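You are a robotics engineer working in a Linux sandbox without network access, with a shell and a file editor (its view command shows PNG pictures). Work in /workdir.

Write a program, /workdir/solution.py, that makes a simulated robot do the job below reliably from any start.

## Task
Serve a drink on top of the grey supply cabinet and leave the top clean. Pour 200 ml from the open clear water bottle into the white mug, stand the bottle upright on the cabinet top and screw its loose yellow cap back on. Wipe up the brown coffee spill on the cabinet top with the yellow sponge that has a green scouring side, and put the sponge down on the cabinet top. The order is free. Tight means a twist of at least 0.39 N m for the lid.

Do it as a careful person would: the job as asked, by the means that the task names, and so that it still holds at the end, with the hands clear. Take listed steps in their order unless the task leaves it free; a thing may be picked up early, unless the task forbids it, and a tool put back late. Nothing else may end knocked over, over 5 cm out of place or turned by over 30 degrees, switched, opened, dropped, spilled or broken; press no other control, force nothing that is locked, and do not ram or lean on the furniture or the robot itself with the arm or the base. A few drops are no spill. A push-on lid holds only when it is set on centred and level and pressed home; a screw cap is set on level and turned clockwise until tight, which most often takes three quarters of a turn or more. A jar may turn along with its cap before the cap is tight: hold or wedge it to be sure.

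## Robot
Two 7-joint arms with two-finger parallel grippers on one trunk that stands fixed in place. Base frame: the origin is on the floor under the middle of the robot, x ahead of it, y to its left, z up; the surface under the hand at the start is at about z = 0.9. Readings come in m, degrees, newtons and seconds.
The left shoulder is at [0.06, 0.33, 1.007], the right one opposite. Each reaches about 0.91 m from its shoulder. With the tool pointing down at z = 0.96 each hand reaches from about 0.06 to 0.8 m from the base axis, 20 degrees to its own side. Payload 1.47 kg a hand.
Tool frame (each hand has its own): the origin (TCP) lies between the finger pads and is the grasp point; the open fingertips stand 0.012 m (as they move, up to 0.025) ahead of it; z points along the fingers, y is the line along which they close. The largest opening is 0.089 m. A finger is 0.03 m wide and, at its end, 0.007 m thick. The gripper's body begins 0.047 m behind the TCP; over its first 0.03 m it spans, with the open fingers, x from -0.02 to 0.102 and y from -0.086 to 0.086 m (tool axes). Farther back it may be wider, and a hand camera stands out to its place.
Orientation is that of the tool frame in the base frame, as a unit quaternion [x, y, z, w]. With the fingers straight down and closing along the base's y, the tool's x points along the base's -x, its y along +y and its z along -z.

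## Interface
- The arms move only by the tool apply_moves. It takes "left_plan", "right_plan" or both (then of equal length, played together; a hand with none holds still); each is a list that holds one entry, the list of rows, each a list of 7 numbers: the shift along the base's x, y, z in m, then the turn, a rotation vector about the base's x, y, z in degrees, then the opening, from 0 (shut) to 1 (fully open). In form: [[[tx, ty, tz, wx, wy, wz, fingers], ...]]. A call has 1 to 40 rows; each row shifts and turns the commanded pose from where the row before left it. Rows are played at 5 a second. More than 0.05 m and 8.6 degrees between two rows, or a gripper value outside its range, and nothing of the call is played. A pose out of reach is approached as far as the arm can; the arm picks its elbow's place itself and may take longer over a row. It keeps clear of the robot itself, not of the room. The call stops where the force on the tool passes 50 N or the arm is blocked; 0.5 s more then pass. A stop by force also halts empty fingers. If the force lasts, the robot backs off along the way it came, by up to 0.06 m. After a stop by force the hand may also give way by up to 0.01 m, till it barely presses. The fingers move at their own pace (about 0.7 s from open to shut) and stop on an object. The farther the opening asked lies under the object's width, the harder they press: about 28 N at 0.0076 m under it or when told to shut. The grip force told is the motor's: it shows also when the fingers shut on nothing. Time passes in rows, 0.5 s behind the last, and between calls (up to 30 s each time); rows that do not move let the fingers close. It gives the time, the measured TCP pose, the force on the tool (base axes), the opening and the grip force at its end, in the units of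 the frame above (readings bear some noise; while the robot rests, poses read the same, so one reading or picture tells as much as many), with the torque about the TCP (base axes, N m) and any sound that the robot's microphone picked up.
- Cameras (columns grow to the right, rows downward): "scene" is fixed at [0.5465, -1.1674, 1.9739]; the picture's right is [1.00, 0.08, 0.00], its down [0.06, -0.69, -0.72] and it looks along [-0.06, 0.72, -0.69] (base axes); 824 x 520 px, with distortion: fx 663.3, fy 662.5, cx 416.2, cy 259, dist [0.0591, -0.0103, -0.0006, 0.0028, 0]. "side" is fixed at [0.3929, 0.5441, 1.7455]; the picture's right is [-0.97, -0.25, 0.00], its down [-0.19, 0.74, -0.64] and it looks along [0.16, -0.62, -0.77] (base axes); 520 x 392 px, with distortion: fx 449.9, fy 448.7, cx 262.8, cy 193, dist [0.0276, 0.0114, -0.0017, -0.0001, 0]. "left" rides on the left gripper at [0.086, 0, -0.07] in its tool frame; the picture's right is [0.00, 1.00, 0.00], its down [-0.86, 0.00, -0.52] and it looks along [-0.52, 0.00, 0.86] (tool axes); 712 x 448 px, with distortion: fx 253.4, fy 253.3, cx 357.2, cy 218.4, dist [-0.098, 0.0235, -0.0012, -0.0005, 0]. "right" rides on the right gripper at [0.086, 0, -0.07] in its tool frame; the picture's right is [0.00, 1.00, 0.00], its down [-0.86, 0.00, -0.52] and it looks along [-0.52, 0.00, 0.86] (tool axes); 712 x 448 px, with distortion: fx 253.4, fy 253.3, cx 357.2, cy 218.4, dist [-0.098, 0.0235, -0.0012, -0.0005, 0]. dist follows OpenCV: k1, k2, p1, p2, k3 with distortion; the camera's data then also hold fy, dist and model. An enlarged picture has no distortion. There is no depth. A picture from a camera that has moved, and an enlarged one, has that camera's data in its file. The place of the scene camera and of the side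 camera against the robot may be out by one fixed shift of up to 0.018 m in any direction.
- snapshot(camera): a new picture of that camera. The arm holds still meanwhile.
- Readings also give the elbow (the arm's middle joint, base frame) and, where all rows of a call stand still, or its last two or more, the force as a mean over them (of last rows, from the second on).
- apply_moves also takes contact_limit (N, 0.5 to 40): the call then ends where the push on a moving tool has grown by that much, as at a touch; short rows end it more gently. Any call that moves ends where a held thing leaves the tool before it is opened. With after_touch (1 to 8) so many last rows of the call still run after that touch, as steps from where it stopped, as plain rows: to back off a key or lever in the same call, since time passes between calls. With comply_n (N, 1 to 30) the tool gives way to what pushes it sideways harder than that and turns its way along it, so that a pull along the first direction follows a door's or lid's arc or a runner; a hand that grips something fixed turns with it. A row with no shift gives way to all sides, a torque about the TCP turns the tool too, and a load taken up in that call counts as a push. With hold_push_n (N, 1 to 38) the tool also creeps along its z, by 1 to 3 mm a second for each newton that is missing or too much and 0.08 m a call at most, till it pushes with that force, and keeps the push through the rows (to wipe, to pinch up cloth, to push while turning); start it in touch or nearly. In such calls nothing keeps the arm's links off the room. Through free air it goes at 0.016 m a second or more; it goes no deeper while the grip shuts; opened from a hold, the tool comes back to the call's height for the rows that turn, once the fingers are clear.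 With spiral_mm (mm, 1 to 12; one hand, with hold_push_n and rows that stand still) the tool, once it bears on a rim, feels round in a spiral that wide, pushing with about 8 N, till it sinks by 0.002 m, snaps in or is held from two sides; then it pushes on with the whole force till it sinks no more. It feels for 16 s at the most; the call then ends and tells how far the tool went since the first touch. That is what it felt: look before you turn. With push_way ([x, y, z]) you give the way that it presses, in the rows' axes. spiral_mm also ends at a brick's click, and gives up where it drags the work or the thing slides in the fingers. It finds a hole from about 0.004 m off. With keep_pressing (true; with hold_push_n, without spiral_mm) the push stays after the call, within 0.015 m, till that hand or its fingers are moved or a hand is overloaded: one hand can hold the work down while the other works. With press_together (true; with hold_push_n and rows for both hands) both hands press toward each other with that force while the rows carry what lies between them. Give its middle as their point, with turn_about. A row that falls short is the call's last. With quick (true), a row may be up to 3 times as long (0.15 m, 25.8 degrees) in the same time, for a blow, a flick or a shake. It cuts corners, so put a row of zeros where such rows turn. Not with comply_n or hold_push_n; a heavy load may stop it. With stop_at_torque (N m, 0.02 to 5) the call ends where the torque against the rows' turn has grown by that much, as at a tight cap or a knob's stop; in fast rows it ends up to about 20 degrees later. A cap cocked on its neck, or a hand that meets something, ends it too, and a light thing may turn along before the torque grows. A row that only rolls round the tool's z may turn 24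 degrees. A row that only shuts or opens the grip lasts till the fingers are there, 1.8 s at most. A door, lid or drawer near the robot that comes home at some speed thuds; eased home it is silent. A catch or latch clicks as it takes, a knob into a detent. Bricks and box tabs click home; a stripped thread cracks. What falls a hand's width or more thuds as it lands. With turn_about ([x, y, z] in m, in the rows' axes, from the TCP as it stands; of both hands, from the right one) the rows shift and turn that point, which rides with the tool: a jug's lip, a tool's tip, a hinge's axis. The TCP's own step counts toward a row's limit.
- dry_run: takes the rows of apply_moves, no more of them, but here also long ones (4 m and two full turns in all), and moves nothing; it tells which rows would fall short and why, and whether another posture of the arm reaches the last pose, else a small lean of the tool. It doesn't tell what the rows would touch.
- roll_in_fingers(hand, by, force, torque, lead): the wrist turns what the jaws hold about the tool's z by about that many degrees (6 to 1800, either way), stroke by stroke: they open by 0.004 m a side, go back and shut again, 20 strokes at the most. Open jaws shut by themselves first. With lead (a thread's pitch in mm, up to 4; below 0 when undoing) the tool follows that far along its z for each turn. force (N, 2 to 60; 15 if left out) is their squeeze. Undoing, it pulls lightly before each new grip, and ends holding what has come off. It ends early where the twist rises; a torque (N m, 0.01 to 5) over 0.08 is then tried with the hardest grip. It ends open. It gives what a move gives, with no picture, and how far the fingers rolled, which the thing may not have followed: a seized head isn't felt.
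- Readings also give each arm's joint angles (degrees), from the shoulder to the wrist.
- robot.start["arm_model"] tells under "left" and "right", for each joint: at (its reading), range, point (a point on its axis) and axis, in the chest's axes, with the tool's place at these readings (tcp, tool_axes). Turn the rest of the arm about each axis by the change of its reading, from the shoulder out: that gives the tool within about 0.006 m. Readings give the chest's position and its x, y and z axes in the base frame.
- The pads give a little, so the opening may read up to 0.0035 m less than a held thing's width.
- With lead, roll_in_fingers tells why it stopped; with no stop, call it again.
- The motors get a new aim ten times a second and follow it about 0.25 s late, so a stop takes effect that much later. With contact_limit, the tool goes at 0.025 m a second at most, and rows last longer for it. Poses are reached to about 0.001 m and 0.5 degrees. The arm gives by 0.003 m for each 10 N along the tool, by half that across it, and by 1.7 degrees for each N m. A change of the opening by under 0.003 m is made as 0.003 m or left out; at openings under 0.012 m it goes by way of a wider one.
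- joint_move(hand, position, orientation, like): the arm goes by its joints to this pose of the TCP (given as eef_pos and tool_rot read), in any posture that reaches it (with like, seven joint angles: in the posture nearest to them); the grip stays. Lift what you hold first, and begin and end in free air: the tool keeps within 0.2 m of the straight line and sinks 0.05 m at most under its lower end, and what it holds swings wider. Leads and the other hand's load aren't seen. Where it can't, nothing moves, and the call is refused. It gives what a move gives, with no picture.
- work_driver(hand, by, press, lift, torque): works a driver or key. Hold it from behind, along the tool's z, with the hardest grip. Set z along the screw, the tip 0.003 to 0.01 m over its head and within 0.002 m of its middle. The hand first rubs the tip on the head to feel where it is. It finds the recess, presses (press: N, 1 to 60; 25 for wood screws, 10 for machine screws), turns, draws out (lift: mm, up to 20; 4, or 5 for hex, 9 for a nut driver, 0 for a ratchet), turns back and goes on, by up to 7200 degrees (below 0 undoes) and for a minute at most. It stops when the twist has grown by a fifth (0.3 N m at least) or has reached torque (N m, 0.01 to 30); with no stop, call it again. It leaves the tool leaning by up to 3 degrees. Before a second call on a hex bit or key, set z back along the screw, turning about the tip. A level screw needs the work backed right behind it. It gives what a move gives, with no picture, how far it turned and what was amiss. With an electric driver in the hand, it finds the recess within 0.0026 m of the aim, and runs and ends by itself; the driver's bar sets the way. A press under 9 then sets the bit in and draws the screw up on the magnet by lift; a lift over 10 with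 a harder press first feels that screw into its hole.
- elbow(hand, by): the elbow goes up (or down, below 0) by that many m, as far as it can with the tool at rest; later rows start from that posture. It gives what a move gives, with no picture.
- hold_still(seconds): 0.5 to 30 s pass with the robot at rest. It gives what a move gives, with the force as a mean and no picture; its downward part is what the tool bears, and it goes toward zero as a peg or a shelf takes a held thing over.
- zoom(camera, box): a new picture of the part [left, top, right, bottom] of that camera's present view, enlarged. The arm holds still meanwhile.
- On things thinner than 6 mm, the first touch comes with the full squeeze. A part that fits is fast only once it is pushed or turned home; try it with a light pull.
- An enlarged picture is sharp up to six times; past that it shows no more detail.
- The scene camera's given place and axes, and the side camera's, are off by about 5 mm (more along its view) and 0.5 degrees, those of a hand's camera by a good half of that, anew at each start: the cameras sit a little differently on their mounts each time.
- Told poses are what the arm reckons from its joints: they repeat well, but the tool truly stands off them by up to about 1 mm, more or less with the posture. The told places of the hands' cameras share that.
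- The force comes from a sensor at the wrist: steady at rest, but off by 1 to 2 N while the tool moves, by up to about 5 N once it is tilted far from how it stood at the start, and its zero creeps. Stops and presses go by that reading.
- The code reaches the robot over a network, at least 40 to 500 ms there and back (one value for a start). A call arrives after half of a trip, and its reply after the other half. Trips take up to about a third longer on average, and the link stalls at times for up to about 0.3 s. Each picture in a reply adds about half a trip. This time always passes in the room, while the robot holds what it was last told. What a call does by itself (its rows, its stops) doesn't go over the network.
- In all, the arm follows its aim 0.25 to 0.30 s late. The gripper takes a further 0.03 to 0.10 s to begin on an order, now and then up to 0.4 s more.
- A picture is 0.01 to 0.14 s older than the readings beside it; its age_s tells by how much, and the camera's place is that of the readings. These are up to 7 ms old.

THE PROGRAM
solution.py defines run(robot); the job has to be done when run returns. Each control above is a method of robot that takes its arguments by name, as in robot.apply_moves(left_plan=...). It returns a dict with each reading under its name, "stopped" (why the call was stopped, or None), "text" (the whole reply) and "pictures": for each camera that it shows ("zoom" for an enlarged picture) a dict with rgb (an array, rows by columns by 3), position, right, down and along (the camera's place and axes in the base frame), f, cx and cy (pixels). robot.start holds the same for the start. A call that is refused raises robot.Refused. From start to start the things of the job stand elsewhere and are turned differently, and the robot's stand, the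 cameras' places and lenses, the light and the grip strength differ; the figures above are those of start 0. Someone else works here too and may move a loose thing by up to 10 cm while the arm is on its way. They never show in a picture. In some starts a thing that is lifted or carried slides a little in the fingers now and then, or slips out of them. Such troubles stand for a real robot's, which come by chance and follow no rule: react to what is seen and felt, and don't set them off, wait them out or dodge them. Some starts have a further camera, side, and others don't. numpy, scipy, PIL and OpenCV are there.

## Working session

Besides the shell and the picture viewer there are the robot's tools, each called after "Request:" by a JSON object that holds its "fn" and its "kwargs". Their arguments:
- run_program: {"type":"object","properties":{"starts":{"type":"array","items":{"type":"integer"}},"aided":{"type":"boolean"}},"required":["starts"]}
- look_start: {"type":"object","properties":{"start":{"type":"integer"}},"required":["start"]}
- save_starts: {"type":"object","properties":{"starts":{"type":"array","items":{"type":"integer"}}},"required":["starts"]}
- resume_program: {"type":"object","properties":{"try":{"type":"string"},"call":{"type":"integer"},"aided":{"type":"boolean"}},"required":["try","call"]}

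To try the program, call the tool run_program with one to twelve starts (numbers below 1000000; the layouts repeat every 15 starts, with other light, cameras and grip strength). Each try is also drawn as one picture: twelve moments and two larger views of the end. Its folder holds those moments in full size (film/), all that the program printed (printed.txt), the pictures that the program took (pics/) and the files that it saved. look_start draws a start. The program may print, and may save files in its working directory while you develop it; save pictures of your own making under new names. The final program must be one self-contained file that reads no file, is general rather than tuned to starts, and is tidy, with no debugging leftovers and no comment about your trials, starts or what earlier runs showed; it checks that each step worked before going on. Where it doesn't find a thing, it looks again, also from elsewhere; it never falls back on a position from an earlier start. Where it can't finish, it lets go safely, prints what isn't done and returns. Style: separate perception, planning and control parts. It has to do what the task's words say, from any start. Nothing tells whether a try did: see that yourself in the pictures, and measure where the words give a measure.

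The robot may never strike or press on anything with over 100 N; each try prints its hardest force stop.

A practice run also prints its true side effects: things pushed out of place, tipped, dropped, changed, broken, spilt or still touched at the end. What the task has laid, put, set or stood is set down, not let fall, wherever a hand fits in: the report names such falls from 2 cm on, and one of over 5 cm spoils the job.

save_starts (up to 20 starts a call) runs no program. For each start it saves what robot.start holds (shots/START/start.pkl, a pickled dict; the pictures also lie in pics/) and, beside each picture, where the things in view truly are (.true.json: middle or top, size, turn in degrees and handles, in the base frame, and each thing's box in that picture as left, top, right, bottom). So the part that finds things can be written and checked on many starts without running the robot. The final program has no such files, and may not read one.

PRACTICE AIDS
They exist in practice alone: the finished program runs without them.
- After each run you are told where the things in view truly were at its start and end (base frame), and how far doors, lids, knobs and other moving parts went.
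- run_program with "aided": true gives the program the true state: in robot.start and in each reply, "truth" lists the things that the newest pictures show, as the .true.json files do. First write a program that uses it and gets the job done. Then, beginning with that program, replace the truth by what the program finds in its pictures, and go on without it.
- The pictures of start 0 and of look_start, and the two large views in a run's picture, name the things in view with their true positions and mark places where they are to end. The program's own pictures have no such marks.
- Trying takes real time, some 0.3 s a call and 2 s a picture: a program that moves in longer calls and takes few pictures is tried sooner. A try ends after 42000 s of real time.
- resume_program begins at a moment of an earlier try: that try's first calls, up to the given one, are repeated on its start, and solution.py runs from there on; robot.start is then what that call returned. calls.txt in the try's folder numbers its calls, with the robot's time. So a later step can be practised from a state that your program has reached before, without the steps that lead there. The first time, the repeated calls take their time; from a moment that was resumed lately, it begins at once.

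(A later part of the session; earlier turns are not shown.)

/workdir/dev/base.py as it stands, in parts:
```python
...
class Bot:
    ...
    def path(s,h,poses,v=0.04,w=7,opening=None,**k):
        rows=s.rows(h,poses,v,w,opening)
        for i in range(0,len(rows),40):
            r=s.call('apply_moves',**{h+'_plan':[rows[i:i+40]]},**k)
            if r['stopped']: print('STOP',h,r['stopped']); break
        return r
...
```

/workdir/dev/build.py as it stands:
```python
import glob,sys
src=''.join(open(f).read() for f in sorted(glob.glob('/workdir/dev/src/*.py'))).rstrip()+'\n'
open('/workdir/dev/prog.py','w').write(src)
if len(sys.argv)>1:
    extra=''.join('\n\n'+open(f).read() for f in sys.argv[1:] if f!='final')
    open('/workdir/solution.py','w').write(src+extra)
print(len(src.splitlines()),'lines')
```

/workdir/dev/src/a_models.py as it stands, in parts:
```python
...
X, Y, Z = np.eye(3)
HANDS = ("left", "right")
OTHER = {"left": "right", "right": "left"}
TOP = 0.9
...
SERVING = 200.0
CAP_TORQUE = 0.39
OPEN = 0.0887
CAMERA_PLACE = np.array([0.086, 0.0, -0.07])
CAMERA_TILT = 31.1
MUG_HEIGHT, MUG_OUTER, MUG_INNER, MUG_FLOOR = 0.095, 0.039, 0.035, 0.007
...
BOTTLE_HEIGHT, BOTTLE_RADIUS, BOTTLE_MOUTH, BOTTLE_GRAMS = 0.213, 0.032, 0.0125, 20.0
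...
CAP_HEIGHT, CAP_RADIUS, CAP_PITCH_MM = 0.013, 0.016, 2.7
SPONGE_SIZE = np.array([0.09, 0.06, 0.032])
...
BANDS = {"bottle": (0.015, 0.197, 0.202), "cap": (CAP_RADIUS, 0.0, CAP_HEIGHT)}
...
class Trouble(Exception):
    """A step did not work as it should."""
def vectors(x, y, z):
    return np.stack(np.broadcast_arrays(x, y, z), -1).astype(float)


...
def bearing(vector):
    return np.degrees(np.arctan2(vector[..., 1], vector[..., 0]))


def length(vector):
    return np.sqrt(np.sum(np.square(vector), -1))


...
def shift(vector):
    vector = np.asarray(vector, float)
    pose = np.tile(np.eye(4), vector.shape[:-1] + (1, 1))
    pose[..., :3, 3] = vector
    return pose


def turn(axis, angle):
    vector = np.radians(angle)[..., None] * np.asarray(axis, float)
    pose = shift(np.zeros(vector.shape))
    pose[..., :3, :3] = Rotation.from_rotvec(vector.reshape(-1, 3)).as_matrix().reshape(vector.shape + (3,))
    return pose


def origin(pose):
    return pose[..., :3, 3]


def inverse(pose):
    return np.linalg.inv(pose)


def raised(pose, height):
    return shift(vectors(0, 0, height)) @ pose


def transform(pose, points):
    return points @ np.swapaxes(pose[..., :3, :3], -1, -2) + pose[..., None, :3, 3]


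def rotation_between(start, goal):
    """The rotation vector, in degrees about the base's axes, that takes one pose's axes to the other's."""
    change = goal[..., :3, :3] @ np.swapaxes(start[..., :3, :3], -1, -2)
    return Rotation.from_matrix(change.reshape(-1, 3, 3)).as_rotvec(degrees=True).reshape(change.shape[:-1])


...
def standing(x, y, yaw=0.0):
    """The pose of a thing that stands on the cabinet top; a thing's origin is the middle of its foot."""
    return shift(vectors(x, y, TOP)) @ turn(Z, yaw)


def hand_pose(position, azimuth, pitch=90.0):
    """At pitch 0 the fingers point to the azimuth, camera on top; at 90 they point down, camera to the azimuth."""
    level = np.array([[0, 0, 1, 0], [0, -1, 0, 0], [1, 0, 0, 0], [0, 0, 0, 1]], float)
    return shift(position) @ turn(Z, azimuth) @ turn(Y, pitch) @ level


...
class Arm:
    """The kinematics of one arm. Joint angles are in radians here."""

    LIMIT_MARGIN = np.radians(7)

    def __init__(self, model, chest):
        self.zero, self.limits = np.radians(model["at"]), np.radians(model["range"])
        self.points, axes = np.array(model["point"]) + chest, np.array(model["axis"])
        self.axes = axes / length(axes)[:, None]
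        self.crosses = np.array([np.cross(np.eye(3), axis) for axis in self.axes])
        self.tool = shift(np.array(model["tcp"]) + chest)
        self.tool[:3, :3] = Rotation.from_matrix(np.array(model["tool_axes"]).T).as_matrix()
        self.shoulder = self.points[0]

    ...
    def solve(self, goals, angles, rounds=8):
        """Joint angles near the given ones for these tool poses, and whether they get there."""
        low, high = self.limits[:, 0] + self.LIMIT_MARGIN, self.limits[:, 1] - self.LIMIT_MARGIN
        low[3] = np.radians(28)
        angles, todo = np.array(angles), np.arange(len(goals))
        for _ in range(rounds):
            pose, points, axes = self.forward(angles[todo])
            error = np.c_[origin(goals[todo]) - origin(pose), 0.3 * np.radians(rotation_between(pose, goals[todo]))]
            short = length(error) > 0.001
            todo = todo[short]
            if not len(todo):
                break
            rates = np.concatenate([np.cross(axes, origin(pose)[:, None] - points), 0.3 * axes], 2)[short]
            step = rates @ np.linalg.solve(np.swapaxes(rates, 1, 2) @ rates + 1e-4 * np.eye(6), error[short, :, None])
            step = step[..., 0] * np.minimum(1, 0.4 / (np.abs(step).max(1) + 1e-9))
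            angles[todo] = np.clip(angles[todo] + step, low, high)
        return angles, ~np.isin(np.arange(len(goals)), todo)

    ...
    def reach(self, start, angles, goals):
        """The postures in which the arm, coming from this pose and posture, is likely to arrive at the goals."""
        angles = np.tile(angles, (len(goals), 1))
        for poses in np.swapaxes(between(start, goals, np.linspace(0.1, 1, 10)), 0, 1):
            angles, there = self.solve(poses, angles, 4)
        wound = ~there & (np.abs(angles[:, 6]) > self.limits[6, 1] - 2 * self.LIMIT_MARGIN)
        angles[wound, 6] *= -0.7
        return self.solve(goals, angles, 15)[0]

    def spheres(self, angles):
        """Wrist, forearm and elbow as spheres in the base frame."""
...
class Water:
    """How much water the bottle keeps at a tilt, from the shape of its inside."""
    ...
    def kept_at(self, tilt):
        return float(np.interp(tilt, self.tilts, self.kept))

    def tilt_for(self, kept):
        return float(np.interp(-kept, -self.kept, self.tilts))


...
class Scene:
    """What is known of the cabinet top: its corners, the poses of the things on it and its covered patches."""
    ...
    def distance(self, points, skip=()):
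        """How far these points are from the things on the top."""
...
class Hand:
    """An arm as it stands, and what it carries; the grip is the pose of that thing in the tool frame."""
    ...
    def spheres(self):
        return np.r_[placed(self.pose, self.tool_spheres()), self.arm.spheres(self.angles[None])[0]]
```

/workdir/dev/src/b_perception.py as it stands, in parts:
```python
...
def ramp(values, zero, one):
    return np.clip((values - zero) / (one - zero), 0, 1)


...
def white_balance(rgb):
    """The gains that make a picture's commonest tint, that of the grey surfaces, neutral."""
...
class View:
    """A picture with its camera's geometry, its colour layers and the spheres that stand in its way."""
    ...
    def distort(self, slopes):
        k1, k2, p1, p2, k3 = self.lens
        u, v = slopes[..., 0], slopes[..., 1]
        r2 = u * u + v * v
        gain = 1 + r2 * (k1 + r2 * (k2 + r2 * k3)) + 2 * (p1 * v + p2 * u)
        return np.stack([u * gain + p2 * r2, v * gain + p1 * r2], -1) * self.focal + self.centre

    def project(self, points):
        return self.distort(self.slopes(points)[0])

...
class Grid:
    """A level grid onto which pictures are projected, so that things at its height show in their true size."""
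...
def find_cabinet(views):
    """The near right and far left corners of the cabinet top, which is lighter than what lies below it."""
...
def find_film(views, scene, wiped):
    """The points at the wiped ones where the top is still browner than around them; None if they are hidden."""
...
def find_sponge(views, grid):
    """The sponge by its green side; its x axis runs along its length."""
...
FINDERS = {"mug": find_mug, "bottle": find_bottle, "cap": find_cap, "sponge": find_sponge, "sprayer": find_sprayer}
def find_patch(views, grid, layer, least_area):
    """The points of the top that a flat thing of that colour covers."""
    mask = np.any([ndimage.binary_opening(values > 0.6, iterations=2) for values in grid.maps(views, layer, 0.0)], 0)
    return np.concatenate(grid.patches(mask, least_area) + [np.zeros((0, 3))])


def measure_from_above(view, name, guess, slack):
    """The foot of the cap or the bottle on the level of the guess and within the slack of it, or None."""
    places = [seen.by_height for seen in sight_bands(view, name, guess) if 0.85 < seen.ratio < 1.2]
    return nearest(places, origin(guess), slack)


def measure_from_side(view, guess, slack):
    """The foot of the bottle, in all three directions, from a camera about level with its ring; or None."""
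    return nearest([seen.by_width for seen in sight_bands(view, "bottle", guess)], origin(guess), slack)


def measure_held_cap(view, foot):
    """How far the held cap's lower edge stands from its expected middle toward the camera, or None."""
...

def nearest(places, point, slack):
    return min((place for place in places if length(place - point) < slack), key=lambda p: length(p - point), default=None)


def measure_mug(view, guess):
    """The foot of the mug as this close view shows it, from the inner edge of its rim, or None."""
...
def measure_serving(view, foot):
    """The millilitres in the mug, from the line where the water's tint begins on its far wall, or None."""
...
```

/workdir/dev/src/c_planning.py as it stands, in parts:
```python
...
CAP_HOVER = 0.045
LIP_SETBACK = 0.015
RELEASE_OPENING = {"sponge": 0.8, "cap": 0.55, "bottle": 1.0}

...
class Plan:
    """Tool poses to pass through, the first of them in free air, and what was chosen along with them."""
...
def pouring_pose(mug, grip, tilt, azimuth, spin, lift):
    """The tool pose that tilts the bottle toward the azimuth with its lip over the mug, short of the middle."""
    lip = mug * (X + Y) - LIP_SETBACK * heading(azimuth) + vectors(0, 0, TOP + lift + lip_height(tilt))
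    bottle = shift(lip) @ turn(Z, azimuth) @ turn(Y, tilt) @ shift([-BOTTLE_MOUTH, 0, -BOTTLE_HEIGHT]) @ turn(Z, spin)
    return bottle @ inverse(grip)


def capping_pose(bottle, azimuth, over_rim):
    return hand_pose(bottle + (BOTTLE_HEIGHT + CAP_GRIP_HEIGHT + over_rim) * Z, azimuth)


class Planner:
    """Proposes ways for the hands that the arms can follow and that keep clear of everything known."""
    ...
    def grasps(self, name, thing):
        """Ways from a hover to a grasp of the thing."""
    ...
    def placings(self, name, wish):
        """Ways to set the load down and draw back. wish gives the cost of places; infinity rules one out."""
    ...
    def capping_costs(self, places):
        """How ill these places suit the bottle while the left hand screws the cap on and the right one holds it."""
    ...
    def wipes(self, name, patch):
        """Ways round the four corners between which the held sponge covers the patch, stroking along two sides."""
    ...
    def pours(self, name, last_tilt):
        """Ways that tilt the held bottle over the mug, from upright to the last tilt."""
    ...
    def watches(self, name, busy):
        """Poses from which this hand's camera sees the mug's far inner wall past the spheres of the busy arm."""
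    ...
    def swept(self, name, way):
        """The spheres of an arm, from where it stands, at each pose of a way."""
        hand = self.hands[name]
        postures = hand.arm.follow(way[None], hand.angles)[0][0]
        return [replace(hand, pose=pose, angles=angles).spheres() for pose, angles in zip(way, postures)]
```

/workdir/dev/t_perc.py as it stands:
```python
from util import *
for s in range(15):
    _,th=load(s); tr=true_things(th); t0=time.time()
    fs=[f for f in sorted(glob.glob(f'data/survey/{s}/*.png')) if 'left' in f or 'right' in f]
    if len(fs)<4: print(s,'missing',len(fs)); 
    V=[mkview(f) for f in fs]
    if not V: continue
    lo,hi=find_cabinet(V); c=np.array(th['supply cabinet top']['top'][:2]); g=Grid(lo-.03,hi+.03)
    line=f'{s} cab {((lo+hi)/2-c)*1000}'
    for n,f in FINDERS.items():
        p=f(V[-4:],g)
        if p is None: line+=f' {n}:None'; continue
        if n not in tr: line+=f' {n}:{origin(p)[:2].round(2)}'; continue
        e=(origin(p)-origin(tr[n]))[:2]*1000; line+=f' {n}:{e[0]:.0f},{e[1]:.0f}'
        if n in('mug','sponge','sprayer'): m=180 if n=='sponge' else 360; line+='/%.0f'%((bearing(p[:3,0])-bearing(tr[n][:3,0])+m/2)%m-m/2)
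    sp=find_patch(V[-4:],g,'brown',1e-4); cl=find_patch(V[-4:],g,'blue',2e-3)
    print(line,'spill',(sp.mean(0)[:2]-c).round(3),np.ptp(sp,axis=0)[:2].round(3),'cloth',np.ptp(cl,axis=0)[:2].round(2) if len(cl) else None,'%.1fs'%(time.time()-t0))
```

```bash
cd /workdir; python - <<'E'
p='dev/src/a_models.py'; s=open(p).read()
s=s.replace('''        low, high = self.limits[:, 0] + self.LIMIT_MARGIN, self.limits[:, 1] - self.LIMIT_MARGIN
        low[3] = np.radians(28)
        angles, todo = np.array(angles), np.arange(len(goals))
''','''        low, high = np.minimum(self.low, angles), np.maximum(self.high, angles)
        angles, todo = np.array(angles), np.arange(len(goals))
''').replace('np.clip(angles[todo] + step, low, high)','np.clip(angles[todo] + step, low[todo], high[todo])')
s=s.replace('''    LIMIT_MARGIN = np.radians(7)

''','').replace('''        self.zero, self.limits = np.radians(model["at"]), np.radians(model["range"])
''','''        self.zero = np.radians(model["at"])
        self.low, self.high = np.radians(np.array(model["range"]) + [7, -7]).T.copy()
        self.low[[3, 5]] = np.radians([28, 14])  # keep the elbow and the wrist from going straight
''').replace('> self.limits[6, 1] - 2 * self.LIMIT_MARGIN)','> 0.95 * self.high[6])')
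open(p,'w').write(s)
E
cat > dev/src/d_control.py <<'E'
# ======================================================================================================
# Control
# ======================================================================================================

class Body:
    """The robot's calls, and the state of its hands as the last reply told it."""

    def __init__(self, robot):
        self.robot = robot
        chest = np.array(robot.start["chest position"])
        self.hands = {name: Hand(Arm(robot.start["arm_model"][name], chest)) for name in HANDS}
        self.openings = dict.fromkeys(HANDS, 1.0)
        self.gains = {name: white_balance(robot.start["pictures"][name]["rgb"]) for name in HANDS}
        self.lenses = {name: View(robot.start["pictures"][name], 1.0, np.zeros((0, 4))) for name in HANDS}
        self.read(robot.start)

    def read(self, reply):
        for name, hand in self.hands.items():
            if f"{name}_eef_pos" in reply:
                hand.pose = shift(reply[f"{name}_eef_pos"])
                hand.pose[:3, :3] = Rotation.from_quat(reply[f"{name}_tool_rot"]).as_matrix()
                hand.angles = np.radians(reply[f"{name}_joint angles"])
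                hand.width = min(reply[f"{name}_gripper_width"], OPEN)
        return reply

    def call(self, control, **arguments):
        try:
            return self.read(getattr(self.robot, control)(**arguments))
        except self.robot.Refused as refusal:
            raise Trouble(f"{control} was refused: {refusal}") from refusal

    def rows(self, name, poses, step, swing):
        rows = []
        for start, goal in zip([self.hands[name].pose, *poses], poses):
            change = np.r_[origin(goal) - origin(start), rotation_between(start, goal)]
            count = max(1, int(np.ceil(max(length(change[:3]) / step, length(change[3:]) / swing))))
            rows += [[*(change / count).tolist(), float(self.openings[name])]] * count
        return rows

    def play(self, name, rows, **options):
        """Plays rows and returns why they were stopped, or None."""
        hand = self.hands[name]
        for first in range(0, len(rows), 40):
            stopped = self.call("apply_moves", **{f"{name}_plan": [rows[first:first + 40]]}, **options)["stopped"]
            if hand.load and hand.width < 0.6 * HELD_WIDTH[hand.load]:
                lost, hand.load = hand.load, None
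                raise Trouble(f"the {lost} slipped out of the {name} hand")
            if stopped:
                return stopped
        return None

    def move(self, name, *poses, step=0.04, swing=8.0, **options):
        """Moves through the poses, by at most this step and swing a row, and makes sure of the arrival."""
        stopped = self.play(name, self.rows(name, poses, step, swing), **options)
        pose = self.hands[name].pose
        if stopped or length(origin(pose) - origin(poses[-1])) > 0.008 or length(rotation_between(pose, poses[-1])) > 4:
            raise Trouble(f"the {name} hand did not arrive: {stopped or 'it is out of reach'}")

    def lower(self, name, pose, past, force):
        """Goes down to the pose, or that far past it, until it touches. Returns its height over the pose then."""
        stopped = self.play(name, self.rows(name, [raised(pose, -past)], 0.003, 2.0), contact_limit=force)
        return self.hands[name].pose[2, 3] - pose[2, 3] if stopped else -np.inf

    def set_opening(self, name, opening):
        if opening != self.openings[name]:
            self.openings[name] = opening
            self.play(name, [[0.0] * 6 + [float(opening)]] * 2)

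    def can_pass(self, name, poses):
        rows = self.rows(name, poses, 0.1, 20.0)
        rows = rows if len(rows) <= 40 else self.rows(name, poses, 1.0, 180.0)
        return "every row is in reach" in self.call("dry_run", **{f"{name}_plan": [rows]})["text"]

    def pull(self, name):
        """The downward force on the tool at rest."""
        return -self.call("hold_still", seconds=1.5)[f"{name}_mean force"][2]

    def wait(self, seconds):
        self.call("hold_still", seconds=seconds)

    def view(self, name, picture):
        return View(picture, self.gains[name], np.concatenate([hand.spheres() for hand in self.hands.values()]))

    def look(self, name):
        return self.view(name, self.call("snapshot", camera=name)["pictures"][name])

    def zoom(self, name, point, size):
        """An enlarged view of a region of that size around the point."""
        lens = self.lenses[name]
        camera = self.hands[name].pose @ shift(CAMERA_PLACE) @ turn(Y, -CAMERA_TILT) @ turn(Z, 90)
        local = transform(inverse(camera), point + size / 2 * np.r_[np.eye(3), -np.eye(3)])
        pixels = lens.distort(np.clip(local[:, :2] / np.maximum(local[:, 2:], 0.01), -lens.span, lens.span))
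        low, high = np.clip(pixels.min(0), 0, lens.size - 24), np.clip(pixels.max(0), 24, lens.size)
        box = [int(value) for value in (*low, *np.maximum(high, low + 24))]
        return self.view(name, self.call("zoom", camera=name, box=box)["pictures"]["zoom"])


class Handling:
    """Looking, travelling, picking up and setting down: the skills that the steps of the job share."""

    SIDES = {"left": 1, "right": -1}

    def __init__(self, robot):
        self.body = Body(robot)
        self.hands = self.body.hands
        self.scene = self.planner = self.grid = None
        self.bias = dict.fromkeys(HANDS, np.zeros(3))
        self.false_alarms = []
        self.marks = {}

    # Looking

    def lookout(self, name):
        return hand_pose([0.35, 0.18 * self.SIDES[name], TOP + 0.38], 180)

    def parking(self, name):
        return hand_pose([0.3, 0.34 * self.SIDES[name], TOP + 0.38], 180)

    def begin(self):
        """Brings the hands to their lookouts, high over everything, and maps the cabinet top from there."""
        for name in HANDS:
            self.body.move(name, self.lookout(name))
        views = [self.body.look(name) for name in HANDS]
        self.scene = Scene(*find_cabinet(views))
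        self.planner = Planner(self.scene, self.hands)
        self.grid = Grid(self.scene.low - 0.01, self.scene.high + 0.01)
        self.survey(FINDERS, views)

    def find_all(self, views):
        loads = [hand.load for hand in self.hands.values()]
        found = {thing: finder(views, self.grid) for thing, finder in FINDERS.items() if thing not in loads}
        return {thing: pose for thing, pose in found.items() if pose is not None}

    def survey(self, wanted=(), views=None):
        """Finds the things anew, from more and more places until all that are wanted or known have shown."""
        free = [name for name in HANDS if not self.hands[name].load]
        if views is None:
            for name in free:
                self.travel(name, self.lookout(name))
            views = [self.body.look(name) for name in HANDS]
        wanted = set(wanted) | self.scene.things.keys()
        found = self.find_all(views)
        middle = np.clip((self.scene.low[1] + self.scene.high[1]) / 2 + 0.12, -0.1, 0.1)
        for name, x, y, pitch in (("right", 0.43, middle - 0.08, 105), ("left", 0.43, middle + 0.1, 105),
                                  ("right", 0.32, middle - 0.26, 90), ("left", 0.32, middle + 0.36, 90)):
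            if name in free and not wanted <= found.keys():
                if OTHER[name] in free:
                    self.travel(OTHER[name], self.parking(OTHER[name]))
                self.travel(name, hand_pose([x, y, TOP + 0.36], 180, pitch))
                views.append(self.body.look(name))
                found = self.find_all(views)
        self.scene.things.update(found)
        self.scene.cloth = find_patch(views, self.grid, "blue", 2e-3)
        self.scene.spill = find_patch(views, self.grid, "brown", 5e-5)
        return found

    def require(self, *things):
        missing = set(things) - self.survey(things).keys()
        if missing:
            raise Trouble("could not find the " + " or the ".join(sorted(missing)))

    def make_sure_nothing_moved(self):
        """Looks from where the hands are. A thing that shows elsewhere than known calls for a new survey."""
        views = [self.body.look(name) for name in HANDS]
        for thing, pose in self.find_all(views).items():
            known = self.scene.things.get(thing, pose)
            doubted = any(name == thing and length(place - origin(pose)) < 0.02 for name, place in self.false_alarms)
            if length(origin(pose) - origin(known)) > (0.045 if thing == "sprayer" else 0.018) and not doubted:
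                self.false_alarms.append((thing, origin(pose)))
                raise Trouble(f"the {thing} is not where it was")
        return views

    def sight_from_above(self, name, thing, slack=0.025):
        """The foot of the cap or the bottle under this hand, corrected for how its camera sits; or None."""
        known = self.scene.things[thing]
        view = self.body.zoom(name, origin(known) + BANDS[thing][1] * Z, 0.075)
        foot = measure_from_above(view, thing, known, slack)
        return None if foot is None else foot - self.hands[name].pose[:3, :3] @ self.bias[name]

    def sight_bottle(self, name, guess, slack):
        """The foot of the bottle that stands before the fingers or lies between them, or None."""
        view = self.body.zoom(name, transform(guess, BANDS["bottle"][1] * Z[None])[0], 0.07)
        return measure_from_side(view, guess, slack)

    # Moving

    def pace(self, name):
        return {"step": 0.025, "swing": 5.0} if self.hands[name].load == "bottle" else {}

    def start_on(self, name, plans, purpose):
        """Travels to the start of the first of these plans that the arm can carry out, and returns that plan."""
        for plan in itertools.islice(plans, 14):
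            width = self.hands[name].width
            self.hands[name].width = plan.choice.get("opening", width / OPEN) * OPEN
            route = self.planner.route(name, plan.way[0])
            self.hands[name].width = width
            if route and self.body.can_pass(name, route + list(plan.way[1:])):
                self.body.openings[name] = plan.choice.get("opening", self.body.openings[name])
                for pose in route:
                    self.body.move(name, pose, **self.pace(name))
                return plan
        raise Trouble(f"the {name} hand has no way to {purpose}")

    def travel(self, name, goal):
        pose = self.hands[name].pose
        if length(origin(pose) - origin(goal)) > 0.004 or length(rotation_between(pose, goal)) > 2:
            self.start_on(name, [Plan(goal[None], {})] * 3, "where it should go")

    def park(self, name):
        self.travel(name, self.parking(name))

    # Picking up and setting down

    def grasp(self, name, thing):
        """Closes the hand on a thing, after a last look at it from close by."""
        hand = self.hands[name]
        plan = self.start_on(name, self.planner.grasps(name, thing), f"the {thing}")
        views = self.make_sure_nothing_moved()
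        known = self.scene.things[thing]
        seen = self.refine(name, thing, views[HANDS.index(name)])
        self.scene.things[thing] = seen
        hover, goal = (seen @ inverse(known) @ pose for pose in plan.way[:2])
        self.body.move(name, hover)
        self.body.move(name, goal, step=0.01, contact_limit=8)
        if thing == "bottle":
            foot = self.sight_bottle(name, seen, 0.02)
            if foot is None:
                self.body.move(name, hover, step=0.02)
                raise Trouble("the bottle is not between the fingers")
            seen = standing(*foot[:2], bearing(goal[:3, 0] + goal[:3, 2]))
            if length(origin(seen) - origin(self.scene.things[thing])) > 0.003:
                self.body.move(name, shift(origin(seen) - origin(self.scene.things[thing])) @ goal, step=0.004, contact_limit=8)
        self.body.set_opening(name, GRIP_OPENING[thing])
        if not self.holds(name, thing):
            self.body.set_opening(name, plan.choice["opening"])
            self.body.move(name, hover, step=0.02)
            raise Trouble(f"the {name} hand did not get hold of the {thing}")
        grip = inverse(hand.pose) @ seen
        grip[1, 3] = 0.0
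        hand.load, hand.grip = thing, grip
        del self.scene.things[thing]
        self.marks[name] = self.load_mark(name)

    def refine(self, name, thing, view):
        """The pose of the thing as the hovering hand sees it."""
        known = self.scene.things[thing]
        if thing == "sponge":
            seen = find_sponge([view], Grid(origin(known) - 0.09, origin(known) + 0.09, 0.001))
            seen = seen if seen is None or seen[:3, 0] @ known[:3, 0] > 0 else seen @ turn(Z, 180)
        else:
            foot = self.sight_from_above(name, thing) if thing == "cap" else self.sight_bottle(name, known, 0.03)
            seen = None if foot is None else standing(*foot[:2])
        if seen is None or length(origin(seen) - origin(known)) > 0.025 or seen[:3, 0] @ known[:3, 0] < 0.97:
            raise Trouble(f"the {thing} is not under the {name} hand")
        return seen

    def holds(self, name, thing):
        return abs(self.hands[name].width - HELD_WIDTH[thing]) < 0.25 * HELD_WIDTH[thing]

    def load_mark(self, name):
        """A point of the load that the hand's camera can measure, in the tool frame; None if it doesn't show."""
        hand = self.hands[name]
        pose = hand.pose @ hand.grip
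        if hand.load == "bottle":
            foot = self.sight_bottle(name, pose, 0.035)
            return None if foot is None else transform(inverse(hand.pose), foot[None])[0]
        if hand.load == "cap":
            edge = measure_held_cap(self.body.zoom(name, origin(pose), 0.07), pose)
            return None if edge is None else origin(hand.grip) + edge * X
        return measure_held_sponge(self.body.look(name), pose, hand.pose)

    def follow_slip(self, name):
        """Corrects the grip by how far the load has slid in the fingers, and returns that distance."""
        hand, before = self.hands[name], self.marks[name]
        now = self.load_mark(name)
        if before is None or now is None:
            return 0.0 if before is None else np.inf
        if length(now - before) > 0.0015:
            hand.grip, self.marks[name] = shift(now - before) @ hand.grip, now
        return length(now - before)

    def pick_up(self, name, thing):
        self.grasp(name, thing)
        self.body.move(name, raised(self.hands[name].pose, 0.04), step=0.01)

    def set_down(self, name, wish):
        """Stands the load on a free place of the top, lets go and draws back."""
        hand = self.hands[name]
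        thing = hand.load
        for attempt in range(3):
            plan = self.start_on(name, self.planner.placings(name, wish), f"a place for the {thing}")
            try:
                self.make_sure_nothing_moved()
                break
            except Trouble:
                self.survey()
        self.body.move(name, raised(plan.way[1], 0.025), step=0.01)
        if not np.isfinite(self.body.lower(name, plan.way[1], 0.012, 3.5)):
            raise Trouble(f"the {thing} did not touch the top")
        self.let_go(name)

    def let_go(self, name):
        hand = self.hands[name]
        pose, thing = hand.pose @ hand.grip, hand.load
        self.scene.things[thing] = standing(*origin(pose)[:2], bearing(pose[:3, 0]) * (thing == "sponge"))
        hand.load = None
        self.body.set_opening(name, RELEASE_OPENING[thing])
        self.body.move(name, hand.pose @ shift(-0.09 * Z), step=0.015)

    def relocate(self, name, thing, wish):
        self.park(OTHER[name])
        self.pick_up(name, thing)
        self.set_down(name, wish)


E
cat > dev/src/e_job.py <<'E'
# ======================================================================================================
# The job
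# ======================================================================================================

class Job(Handling):
    """The three steps. Each can be begun again after a trouble, and checks its own result."""

    ATTEMPTS = 6

    def __init__(self, robot):
        super().__init__(robot)
        self.water = Water()
        self.wiped = None
        self.served = 0.0
        self.cap_on = False

    def carry_out(self):
        """Does the steps, and returns what is left undone."""
        self.begin()
        undone = []
        for step, purpose in ((self.wipe_up, "wiping up the spill"), (self.serve, "pouring 200 ml"),
                              (self.close_bottle, "screwing the cap on")):
            for _ in range(self.ATTEMPTS):
                try:
                    step()
                    break
                except Trouble as trouble:
                    print(f"Trouble in {purpose}: {trouble}.")
                    self.free_hands()
            else:
                undone.append(purpose)
        for name in HANDS:
            self.park(name)
        return undone

    def free_hands(self):
        """Sets down whatever is held and opens the fingers."""
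        for name in HANDS:
            hand = self.hands[name]
            try:
                if hand.load:
                    foot = origin(hand.pose @ hand.grip)
                    if foot[2] < TOP + 0.004 or (hand.load == "cap" and self.cap_on):
                        self.let_go(name)
                    else:
                        self.set_down(name, lambda places: 3 * length(places - foot))
                self.park(name)
                self.body.set_opening(name, 1.0)
            except Trouble as trouble:
                print(f"Trouble in freeing the {name} hand: {trouble}.")

    # Wiping

    def wipe_up(self):
        self.require("sponge")
        if self.wiped is None:
            if not len(self.scene.spill):
                raise Trouble("could not find the spill")
            self.wiped = self.scene.spill
        patch = self.wiped
        for _ in range(3):
            self.clear_around(patch)
            self.park("right")
            place = origin(self.scene.things["sponge"])
            self.pick_up("left", "sponge")
            self.scrub("left", patch)
            self.scene.spill = self.wiped
            self.set_down("left", lambda places: 4 * length(places - place))
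            patch = self.remaining_film()
            if not len(patch):
                self.scene.spill = patch
                return
        raise Trouble("the top is still stained")

    def clear_around(self, patch):
        """Moves the bottle and the cap aside if they stand where the wiping hand has to be."""
        nearness = cKDTree(patch)
        for name, thing, room in (("right", "bottle", 0.095), ("right", "cap", 0.05)):
            place = origin(self.scene.things[thing]) if thing in self.scene.things else None
            if place is not None and nearness.query(place)[0] < room:
                self.relocate(name, thing, lambda places: 2 * length(places - place)
                              + 2 * ramp(nearness.query(places)[0], room + 0.04, room))

    def scrub(self, name, patch):
        plan = self.start_on(name, self.planner.wipes(name, patch), "the spill")
        self.make_sure_nothing_moved()
        start = plan.way[1]
        self.body.move(name, raised(start, 0.02), step=0.01)
        if not np.isfinite(self.body.lower(name, start, 0.012, 3)):
            raise Trouble("the sponge did not touch the top")
        sunk = self.hands[name].pose[2, 3] - start[2, 3]
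        corners = [raised(plan.way[index], sunk) for index in (2, 1, 2, 3, 4, 3, 4, 1) * 2]
        rows = self.body.rows(name, corners, 0.012, 2.0)
        stopped = self.body.play(name, rows, hold_push_n=6, push_way=[0, 0, -1])
        self.body.move(name, raised(self.hands[name].pose, 0.045), step=0.015)
        if stopped:
            raise Trouble(f"the wiping was stopped: {stopped}")

    def remaining_film(self):
        middle, views = self.wiped.mean(0), []
        for name, aside in (("left", 0.02), ("right", -0.04), ("left", 0.12)):
            self.park(OTHER[name])
            self.travel(name, hand_pose([middle[0], middle[1] + aside, TOP + 0.33], 180))
            views.append(self.body.zoom(name, middle, 0.2))
            film = find_film(views, self.scene, self.wiped)
            if film is not None:
                return film
        raise Trouble("could not see the wiped place")

    # Pouring

    def serve(self):
        if self.served < SERVING - 6:
            self.require("bottle", "mug")
            self.park("left")
            self.grasp("right", "bottle")
            content = self.lift_and_weigh("right")
            self.pour("right", "left", content + self.served)
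            self.park("left")
            self.set_down("right", self.planner.capping_costs)
        if self.served < SERVING - 6:
            raise Trouble(f"the mug holds only {self.served:.0f} ml")

    def lift_and_weigh(self, name):
        """Lifts the bottle and returns the millilitres in it."""
        hand = self.hands[name]
        load, hand.load = hand.load, None
        self.body.set_opening(name, 0.9)
        unloaded = self.body.pull(name)
        self.body.set_opening(name, GRIP_OPENING[load])
        hand.load = load
        self.body.move(name, raised(hand.pose, 0.04), step=0.01)
        return (self.body.pull(name) - unloaded) / 9.81 * 1000 - BOTTLE_GRAMS

    def pour(self, name, watcher, total):
        """Tilts the bottle by steps over the mug while the other hand's camera reads the level.

        total is the water in bottle and mug together; every reading of the level corrects it.
        """
        hand = self.hands[name]
        last = self.water.tilt_for(total - SERVING - 45)
        plan = self.start_on(name, self.planner.pours(name, last), "the mug")
        self.start_on(watcher, self.planner.watches(watcher, self.planner.swept(name, plan.way[:-1])), "a view into the mug")
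        self.make_sure_nothing_moved()
        mug = origin(self.scene.things["mug"])
        tilt = 0.0

        def tilt_to(goal, swing):
            nonlocal tilt
            tilts = np.linspace(tilt, goal, max(1, int(np.ceil(abs(goal - tilt) / swing))) + 1)[1:]
            tilt = goal
            self.body.move(name, *pouring_pose(mug, hand.grip, tilts, **plan.choice), step=0.03, swing=8.0)

        def read_level():
            view = self.body.zoom(watcher, mug + MUG_HEIGHT * Z, 0.12)
            foot = measure_mug(view, standing(*mug[:2]))
            if foot is None or length((foot - mug)[:2]) > 0.012:
                raise Trouble("the mug is not under the bottle")
            return measure_serving(view, foot)

        try:
            for _ in range(4):
                tilt_to(max(self.water.tilt_for(total - self.served + 50) - 6, 0), 4.0)
                self.served = read_level() or self.served
                if self.served > SERVING - 6:
                    break
                self.follow_slip(name)
                tilt_to(self.water.tilt_for(total - self.served + 25), 1.5)
                for _ in range(10):
                    missing = SERVING - self.served
                    if missing < 3 or tilt >= last:
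                        break
                    aim = self.served + min(90.0, max(0.65 * missing, min(missing, 10.0)))
                    tilt_to(min(max(self.water.tilt_for(total - aim), tilt + 0.2), last), 0.2)
                    self.body.wait(4.0)
                    level = read_level()
                    self.served = aim if level is None else level
                    total = total if level is None else level + self.water.kept_at(tilt)
                    print(f"tilt {tilt:.1f} aim {aim:.0f} level {level} total {total:.0f} slip {self.follow_slip(name):.4f}")
        finally:
            tilt_to(0.0, 4.0)

    # Capping

    def close_bottle(self):
        self.require("bottle", *(() if self.cap_on else ("cap",)))
        if not np.isfinite(self.planner.capping_costs(origin(self.scene.things["bottle"]))):
            self.relocate("right", "bottle", self.planner.capping_costs)
        self.park("right")
        self.calibrate_over_neck("left")
        self.pick_up("left", "cap")
        self.travel("left", self.over_neck("left", origin(self.scene.things["bottle"]), CAP_HOVER))
        self.grasp("right", "bottle")
        self.set_cap_on("left", "right")
        self.screw_tight("left", "right")

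    def over_neck(self, name, bottle, over_rim, yaw=-60):
        return capping_pose(bottle, bearing(bottle - self.hands[name].arm.shoulder) + yaw, over_rim)

    def calibrate_over_neck(self, name):
        """Measures the neck from opposite sides: the mean is its place, half the difference the camera's bias."""
        bottle, feet = origin(self.scene.things["bottle"]), []
        self.bias[name] = np.zeros(3)
        for yaws in ((-120,), (-30, 60)):
            for yaw in yaws:
                self.travel(name, self.over_neck(name, bottle, CAP_HOVER, yaw))
            feet.append(self.sight_from_above(name, "bottle"))
            if feet[-1] is None:
                raise Trouble("the bottle is not under the hand")
        bias = self.hands[name].pose[:3, :3].T @ (feet[1] - feet[0]) / 2
        if length(bias) > 0.01:
            raise Trouble("the bottle is not where it was")
        self.bias[name] = bias
        self.scene.things["bottle"] = standing(*np.mean(feet, 0)[:2])

    def set_cap_on(self, name, holder):
        hand, holding = self.hands[name], self.hands[holder]
        if self.follow_slip(name) > 0.003:
            raise Trouble("the cap has slid in the fingers")
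        bottle = standing(*origin(holding.pose @ holding.grip)[:2])
        foot = measure_from_above(self.body.zoom(name, origin(bottle) + BANDS["bottle"][1] * Z, 0.075), "bottle", bottle, 0.012)
        if foot is None:
            raise Trouble("the neck does not show under the cap")
        foot = foot - hand.pose[:3, :3] @ self.bias[name]
        offset = hand.pose[:3, :3] @ origin(hand.grip) * (X + Y)
        rim = self.over_neck(name, foot - offset, 0.0)
        self.body.move(name, raised(rim, 0.008), step=0.01)
        self.body.move(name, raised(rim, 0.005), step=0.002)
        height = self.body.lower(name, rim, 0.012, 4)
        print("cap touch", height, "offset", offset, "bias", self.bias[name])
        if height > -0.004:
            self.body.play(name, [[0.0] * 7] * 5, hold_push_n=6, spiral_mm=5)
            height = hand.pose[2, 3] - rim[2, 3]
        if not -0.012 < height < -0.004:
            self.body.move(name, raised(rim, CAP_HOVER), step=0.01)
            raise Trouble("the cap did not go over the neck")

    def screw_tight(self, name, holder):
        self.hands[name].load, self.cap_on = None, True
        reply = self.body.call("roll_in_fingers", hand=name, by=720, force=20, torque=1.45 * CAP_TORQUE, lead=CAP_PITCH_MM)
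        print(reply["stopped"], reply["fingers rolled"])
        self.body.set_opening(name, 0.6)
        self.body.move(name, raised(self.hands[name].pose, CAP_HOVER), step=0.01)
        self.park(name)
        self.let_go(holder)


def run(robot):
    try:
        undone = Job(robot).carry_out()
    except Trouble as trouble:
        undone = [f"the rest of the job ({trouble})"]
    print("Not done: " + ", ".join(undone) + "." if undone else "The job is done.")
E
python - <<'E'
p='/workdir/dev/src/c_planning.py'; s=open(p).read()
s=s.replace('''RELEASE_OPENING =''','''GRIP_OPENING = {"sponge": 0.45, "cap": 0.0, "bottle": 0.0}
HELD_WIDTH = {"sponge": 0.046, "cap": 0.0315, "bottle": 0.056}
RELEASE_OPENING =''')
open(p,'w').write(s)
p='/workdir/dev/src/b_perception.py'; s=open(p).read()
s=s.replace('''def nearest(places''','''def measure_held_sponge(view, sponge, tool):
    """The end of the held sponge's green side that is nearer to the camera, in the tool frame, or None."""
    side = np.sign((view.place - origin(sponge)) @ sponge[:3, 0])
    line = transform(sponge, vectors(side * np.arange(0.02, 0.085, 0.0005), 0, SPONGE_SIZE[2]))
    green = ndimage.map_coordinates(view.layers["green"], view.project(line).T[::-1], order=1) > 0.3
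    return transform(inverse(tool), line)[np.argmin(green)] if green[0] and not green.all() else None


def nearest(places''')
open(p,'w').write(s)
E
cat > dev/trace.py <<'E'
import os as _os, time as _time
np.set_printoptions(precision=4, suppress=True, linewidth=200)
_LOG = open("trace.txt", "w")
_T = {"t": 0.0, "truth": {}, "n": 0}
def _log(*a):
    print(f"[{_T['n']} {_T['t']:.0f}s]", *a, file=_LOG); _LOG.flush()
_call = Body.call
def _traced_call(self, control, **k):
    try:
        r = _call(self, control, **k)
    except Trouble as e:
        _log("REFUSED", control, e); raise
    _T["n"] += 1; _T["t"] = r.get("t", _T["t"])
    for t in r.get("truth") or []: _T["truth"][t["name"]] = t
    if control == "dry_run":
        if "every row" not in r["text"]: _log("   dry_run:", r["text"][:300].replace("\n", " "))
    elif control in ("apply_moves", "roll_in_fingers"):
        n = k.get("hand") or ("left" if "left_plan" in k else "right"); h = self.hands[n]
        _log("    ", n[0], origin(h.pose), np.degrees(h.angles).round().astype(int), f"w{h.width:.4f}", np.round(r[n + "_force"], 1), r["stopped"] or "")
    return r
Body.call = _traced_call
def _short(v):
    if isinstance(v, np.ndarray): return str(origin(v)) if v.shape == (4, 4) else (str(v) if v.size < 5 else f"<{len(v)}>")
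    if isinstance(v, dict): return "{" + ", ".join(f"{k}:{_short(x)}" for k, x in v.items()) + "}"
    if isinstance(v, Plan): return _short(v.way[min(1, len(v.way) - 1)]) + _short(v.choice)
    if isinstance(v, float): return f"{v:.4f}"
    return str(v) if isinstance(v, (str, int, bool, type(None))) else "_"
def _wrap(cls, name):
    f = getattr(cls, name)
    def g(self, *a, **k):
        _log(">", name, *[_short(x) for x in a])
        try:
            r = f(self, *a, **k)
        except Trouble as e:
            _log("!", name, e); raise
        if r is not None: _log("<", name, _short(r))
        return r
    setattr(cls, name, g)
for _n in ("survey", "make_sure_nothing_moved", "start_on", "grasp", "refine", "load_mark", "set_down", "let_go", "relocate", "sight_from_above", "sight_bottle"): _wrap(Handling, _n)
for _n in ("wipe_up", "scrub", "remaining_film", "serve", "lift_and_weigh", "pour", "close_bottle", "calibrate_over_neck", "set_cap_on", "screw_tight", "free_hands"): _wrap(Job, _n)
_wrap(Body, "lower")
_print = print
def print(*a, **k):
    if "file" not in k: _log("PRINT", *a)
    _print(*a, **k)
E
python dev/build.py dev/trace.py; python dev/t_plan.py 0 2 8 10 2>&1 | cut -c1-260
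```

```text
1540 lines
0: sponge[0,1] [0.4  0.09 0.93] az151 p90 [1.0] g49 0.1s; wipe[0,1] [ 0.42 -0.05  0.93] az180 p90 [] g22 0.1s; put[0,1] [0.4  0.11 0.93] az180 p90 [] g41 0.1s;
   bottle[0,1] [ 0.7  -0.05  1.01] az35 p-0 [1.0] g14 0.1s; pour[0,3] [0.52 0.05 1.15] az80 p9 [80.0, 0.0, 0.0] g13 0.2s; watch[0,3] [0.53 0.24 1.16] az90 p107 [] g66 0.1s;
   put[0,3] [ 0.35 -0.    1.01] az80 p-0 [] g49 0.2s; cap[0,3] [ 0.43 -0.12  0.93] az90 p90 [0.6] g33 0.1s; bottle[0,1] [ 0.35 -0.    1.01] az90 p-0 [1.0] g40 0.1s;
2: sponge[0,1] [0.39 0.1  0.93] az-159 p90 [1.0] g139 0.1s; wipe[0,1] [ 0.43 -0.05  0.93] az-165 p90 [] g20 0.1s; put[0,1] [0.39 0.11 0.93] az-165 p90 [] g144 0.1s;
   bottle[0,1] [ 0.69 -0.05  1.02] az60 p-0 [1.0] g6 0.1s; pour[0,3] [ 0.56 -0.11  1.16] az60 p9 [60.0, 0.0, 0.0] g13 0.1s; watch[1,3] [0.51 0.16 1.25] az105 p107 [] g72 0.4s;
   put[0,3] [0.47 0.01 1.02] az60 p-0 [] g5 0.2s; cap[0,3] [ 0.43 -0.12  0.93] az150 p90 [0.6] g24 0.1s; bottle[0,1] [0.47 0.01 1.02] az80 p-0 [1.0] g19 0.1s;
8: park FAILED left

10: sponge[0,1] [0.4  0.07 0.93] az-80 p60 [1.0] g21 0.0s; wipe[0,1] [ 0.39 -0.09  0.93] az-15 p60 [] g20 0.1s; put[0,1] [0.39 0.06 0.93] az-15 p60 [] g31 0.1s;
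   bottle[0,3] [ 0.7  -0.16  1.01] az25 p-0 [1.0] g20 0.2s; pour[0,3] [0.51 0.03 1.15] az80 p9 [80.0, 0.0, 0.0] g13 0.2s; watch[0,3] [0.56 0.21 1.16] az75 p107 [] g65 0.1s;
   put[0,3] [ 0.35 -0.05  1.01] az80 p-0 [] g52 0.1s; cap[0,3] [ 0.43 -0.17  0.93] az180 p90 [0.6] g50 0.1s; bottle[0,1] [ 0.35 -0.05  1.01] az85 p-0 [1.0] g41 0.1s;
```

Request:
{"fn": "run_program", "kwargs": {"starts": [1], "aided": true}}

```text
start 1: the program ran to its end; ended at 280 s after 175 calls; force stops 0; side effects: none; picture: runs/015_start1/film.png
truly, at the start (base frame, m): water bottle middle [0.537, -0.092, 1.006], turned 162.0 degrees; mug middle [0.501, 0.105, 0.947], turned 88.0 degrees; supply cabinet top top [0.523, -0.18, 0.9], turned -90.0 degrees; sponge middle [0.4, 0.11, 0.916]; spray bottle trigger middle [0.62, 0.147, 1.125], turned to -0.0 degrees (shut 0.0, open 20.0); spray bottle middle [0.62, 0.11, 1.035], turned -90.0 degrees; lid middle [0.43, -0.12, 0.906], turned 90.0 degrees
truly, at the end (base frame, m): water bottle middle [0.411, 0.029, 1.006], turned 178.0 degrees; mug middle [0.501, 0.105, 0.947], turned 88.0 degrees; supply cabinet top top [0.523, -0.18, 0.9], turned -90.0 degrees; sponge middle [0.384, 0.114, 0.916]; lid middle [0.411, 0.029, 1.11], turned 71.0 degrees; spray bottle trigger middle [0.62, 0.147, 1.125], turned to -0.0 degrees (shut 0.0, open 20.0); dust cloth middle [0.519, -0.349, 0.903], its own corners [[0.674, -0.508, 0.903], [0.677, -0.205, 0.903], [0.373, -0.197, 0.904], [0.371, -0.499, 0.904]], 100% lying open
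truly, parts that move: spray bottle trigger turns from 0 (shut) to 20 (open) degrees: -0 at the start, -0 to -0 on the way, -0 at the end
tilt 81.6 aim 90 level 53.878314009064994 total 356 slip 0.0003
tilt 85.6 aim 144 level 124.11254477088187 total 336 slip 0.0005
tilt 87.8 aim 173 level 184.72564803108 total 347 slip 0.0007
tilt 88.2 aim 195 level 200.11945203367 total 353 slip 0.0003
cap touch -0.0057925068140916025 offset [-0. -0. -0.] bias [ 0.0008  0.0017 -0.    ]
the twist at the wrist rose to the torque asked for 219.0
The job is done.
```

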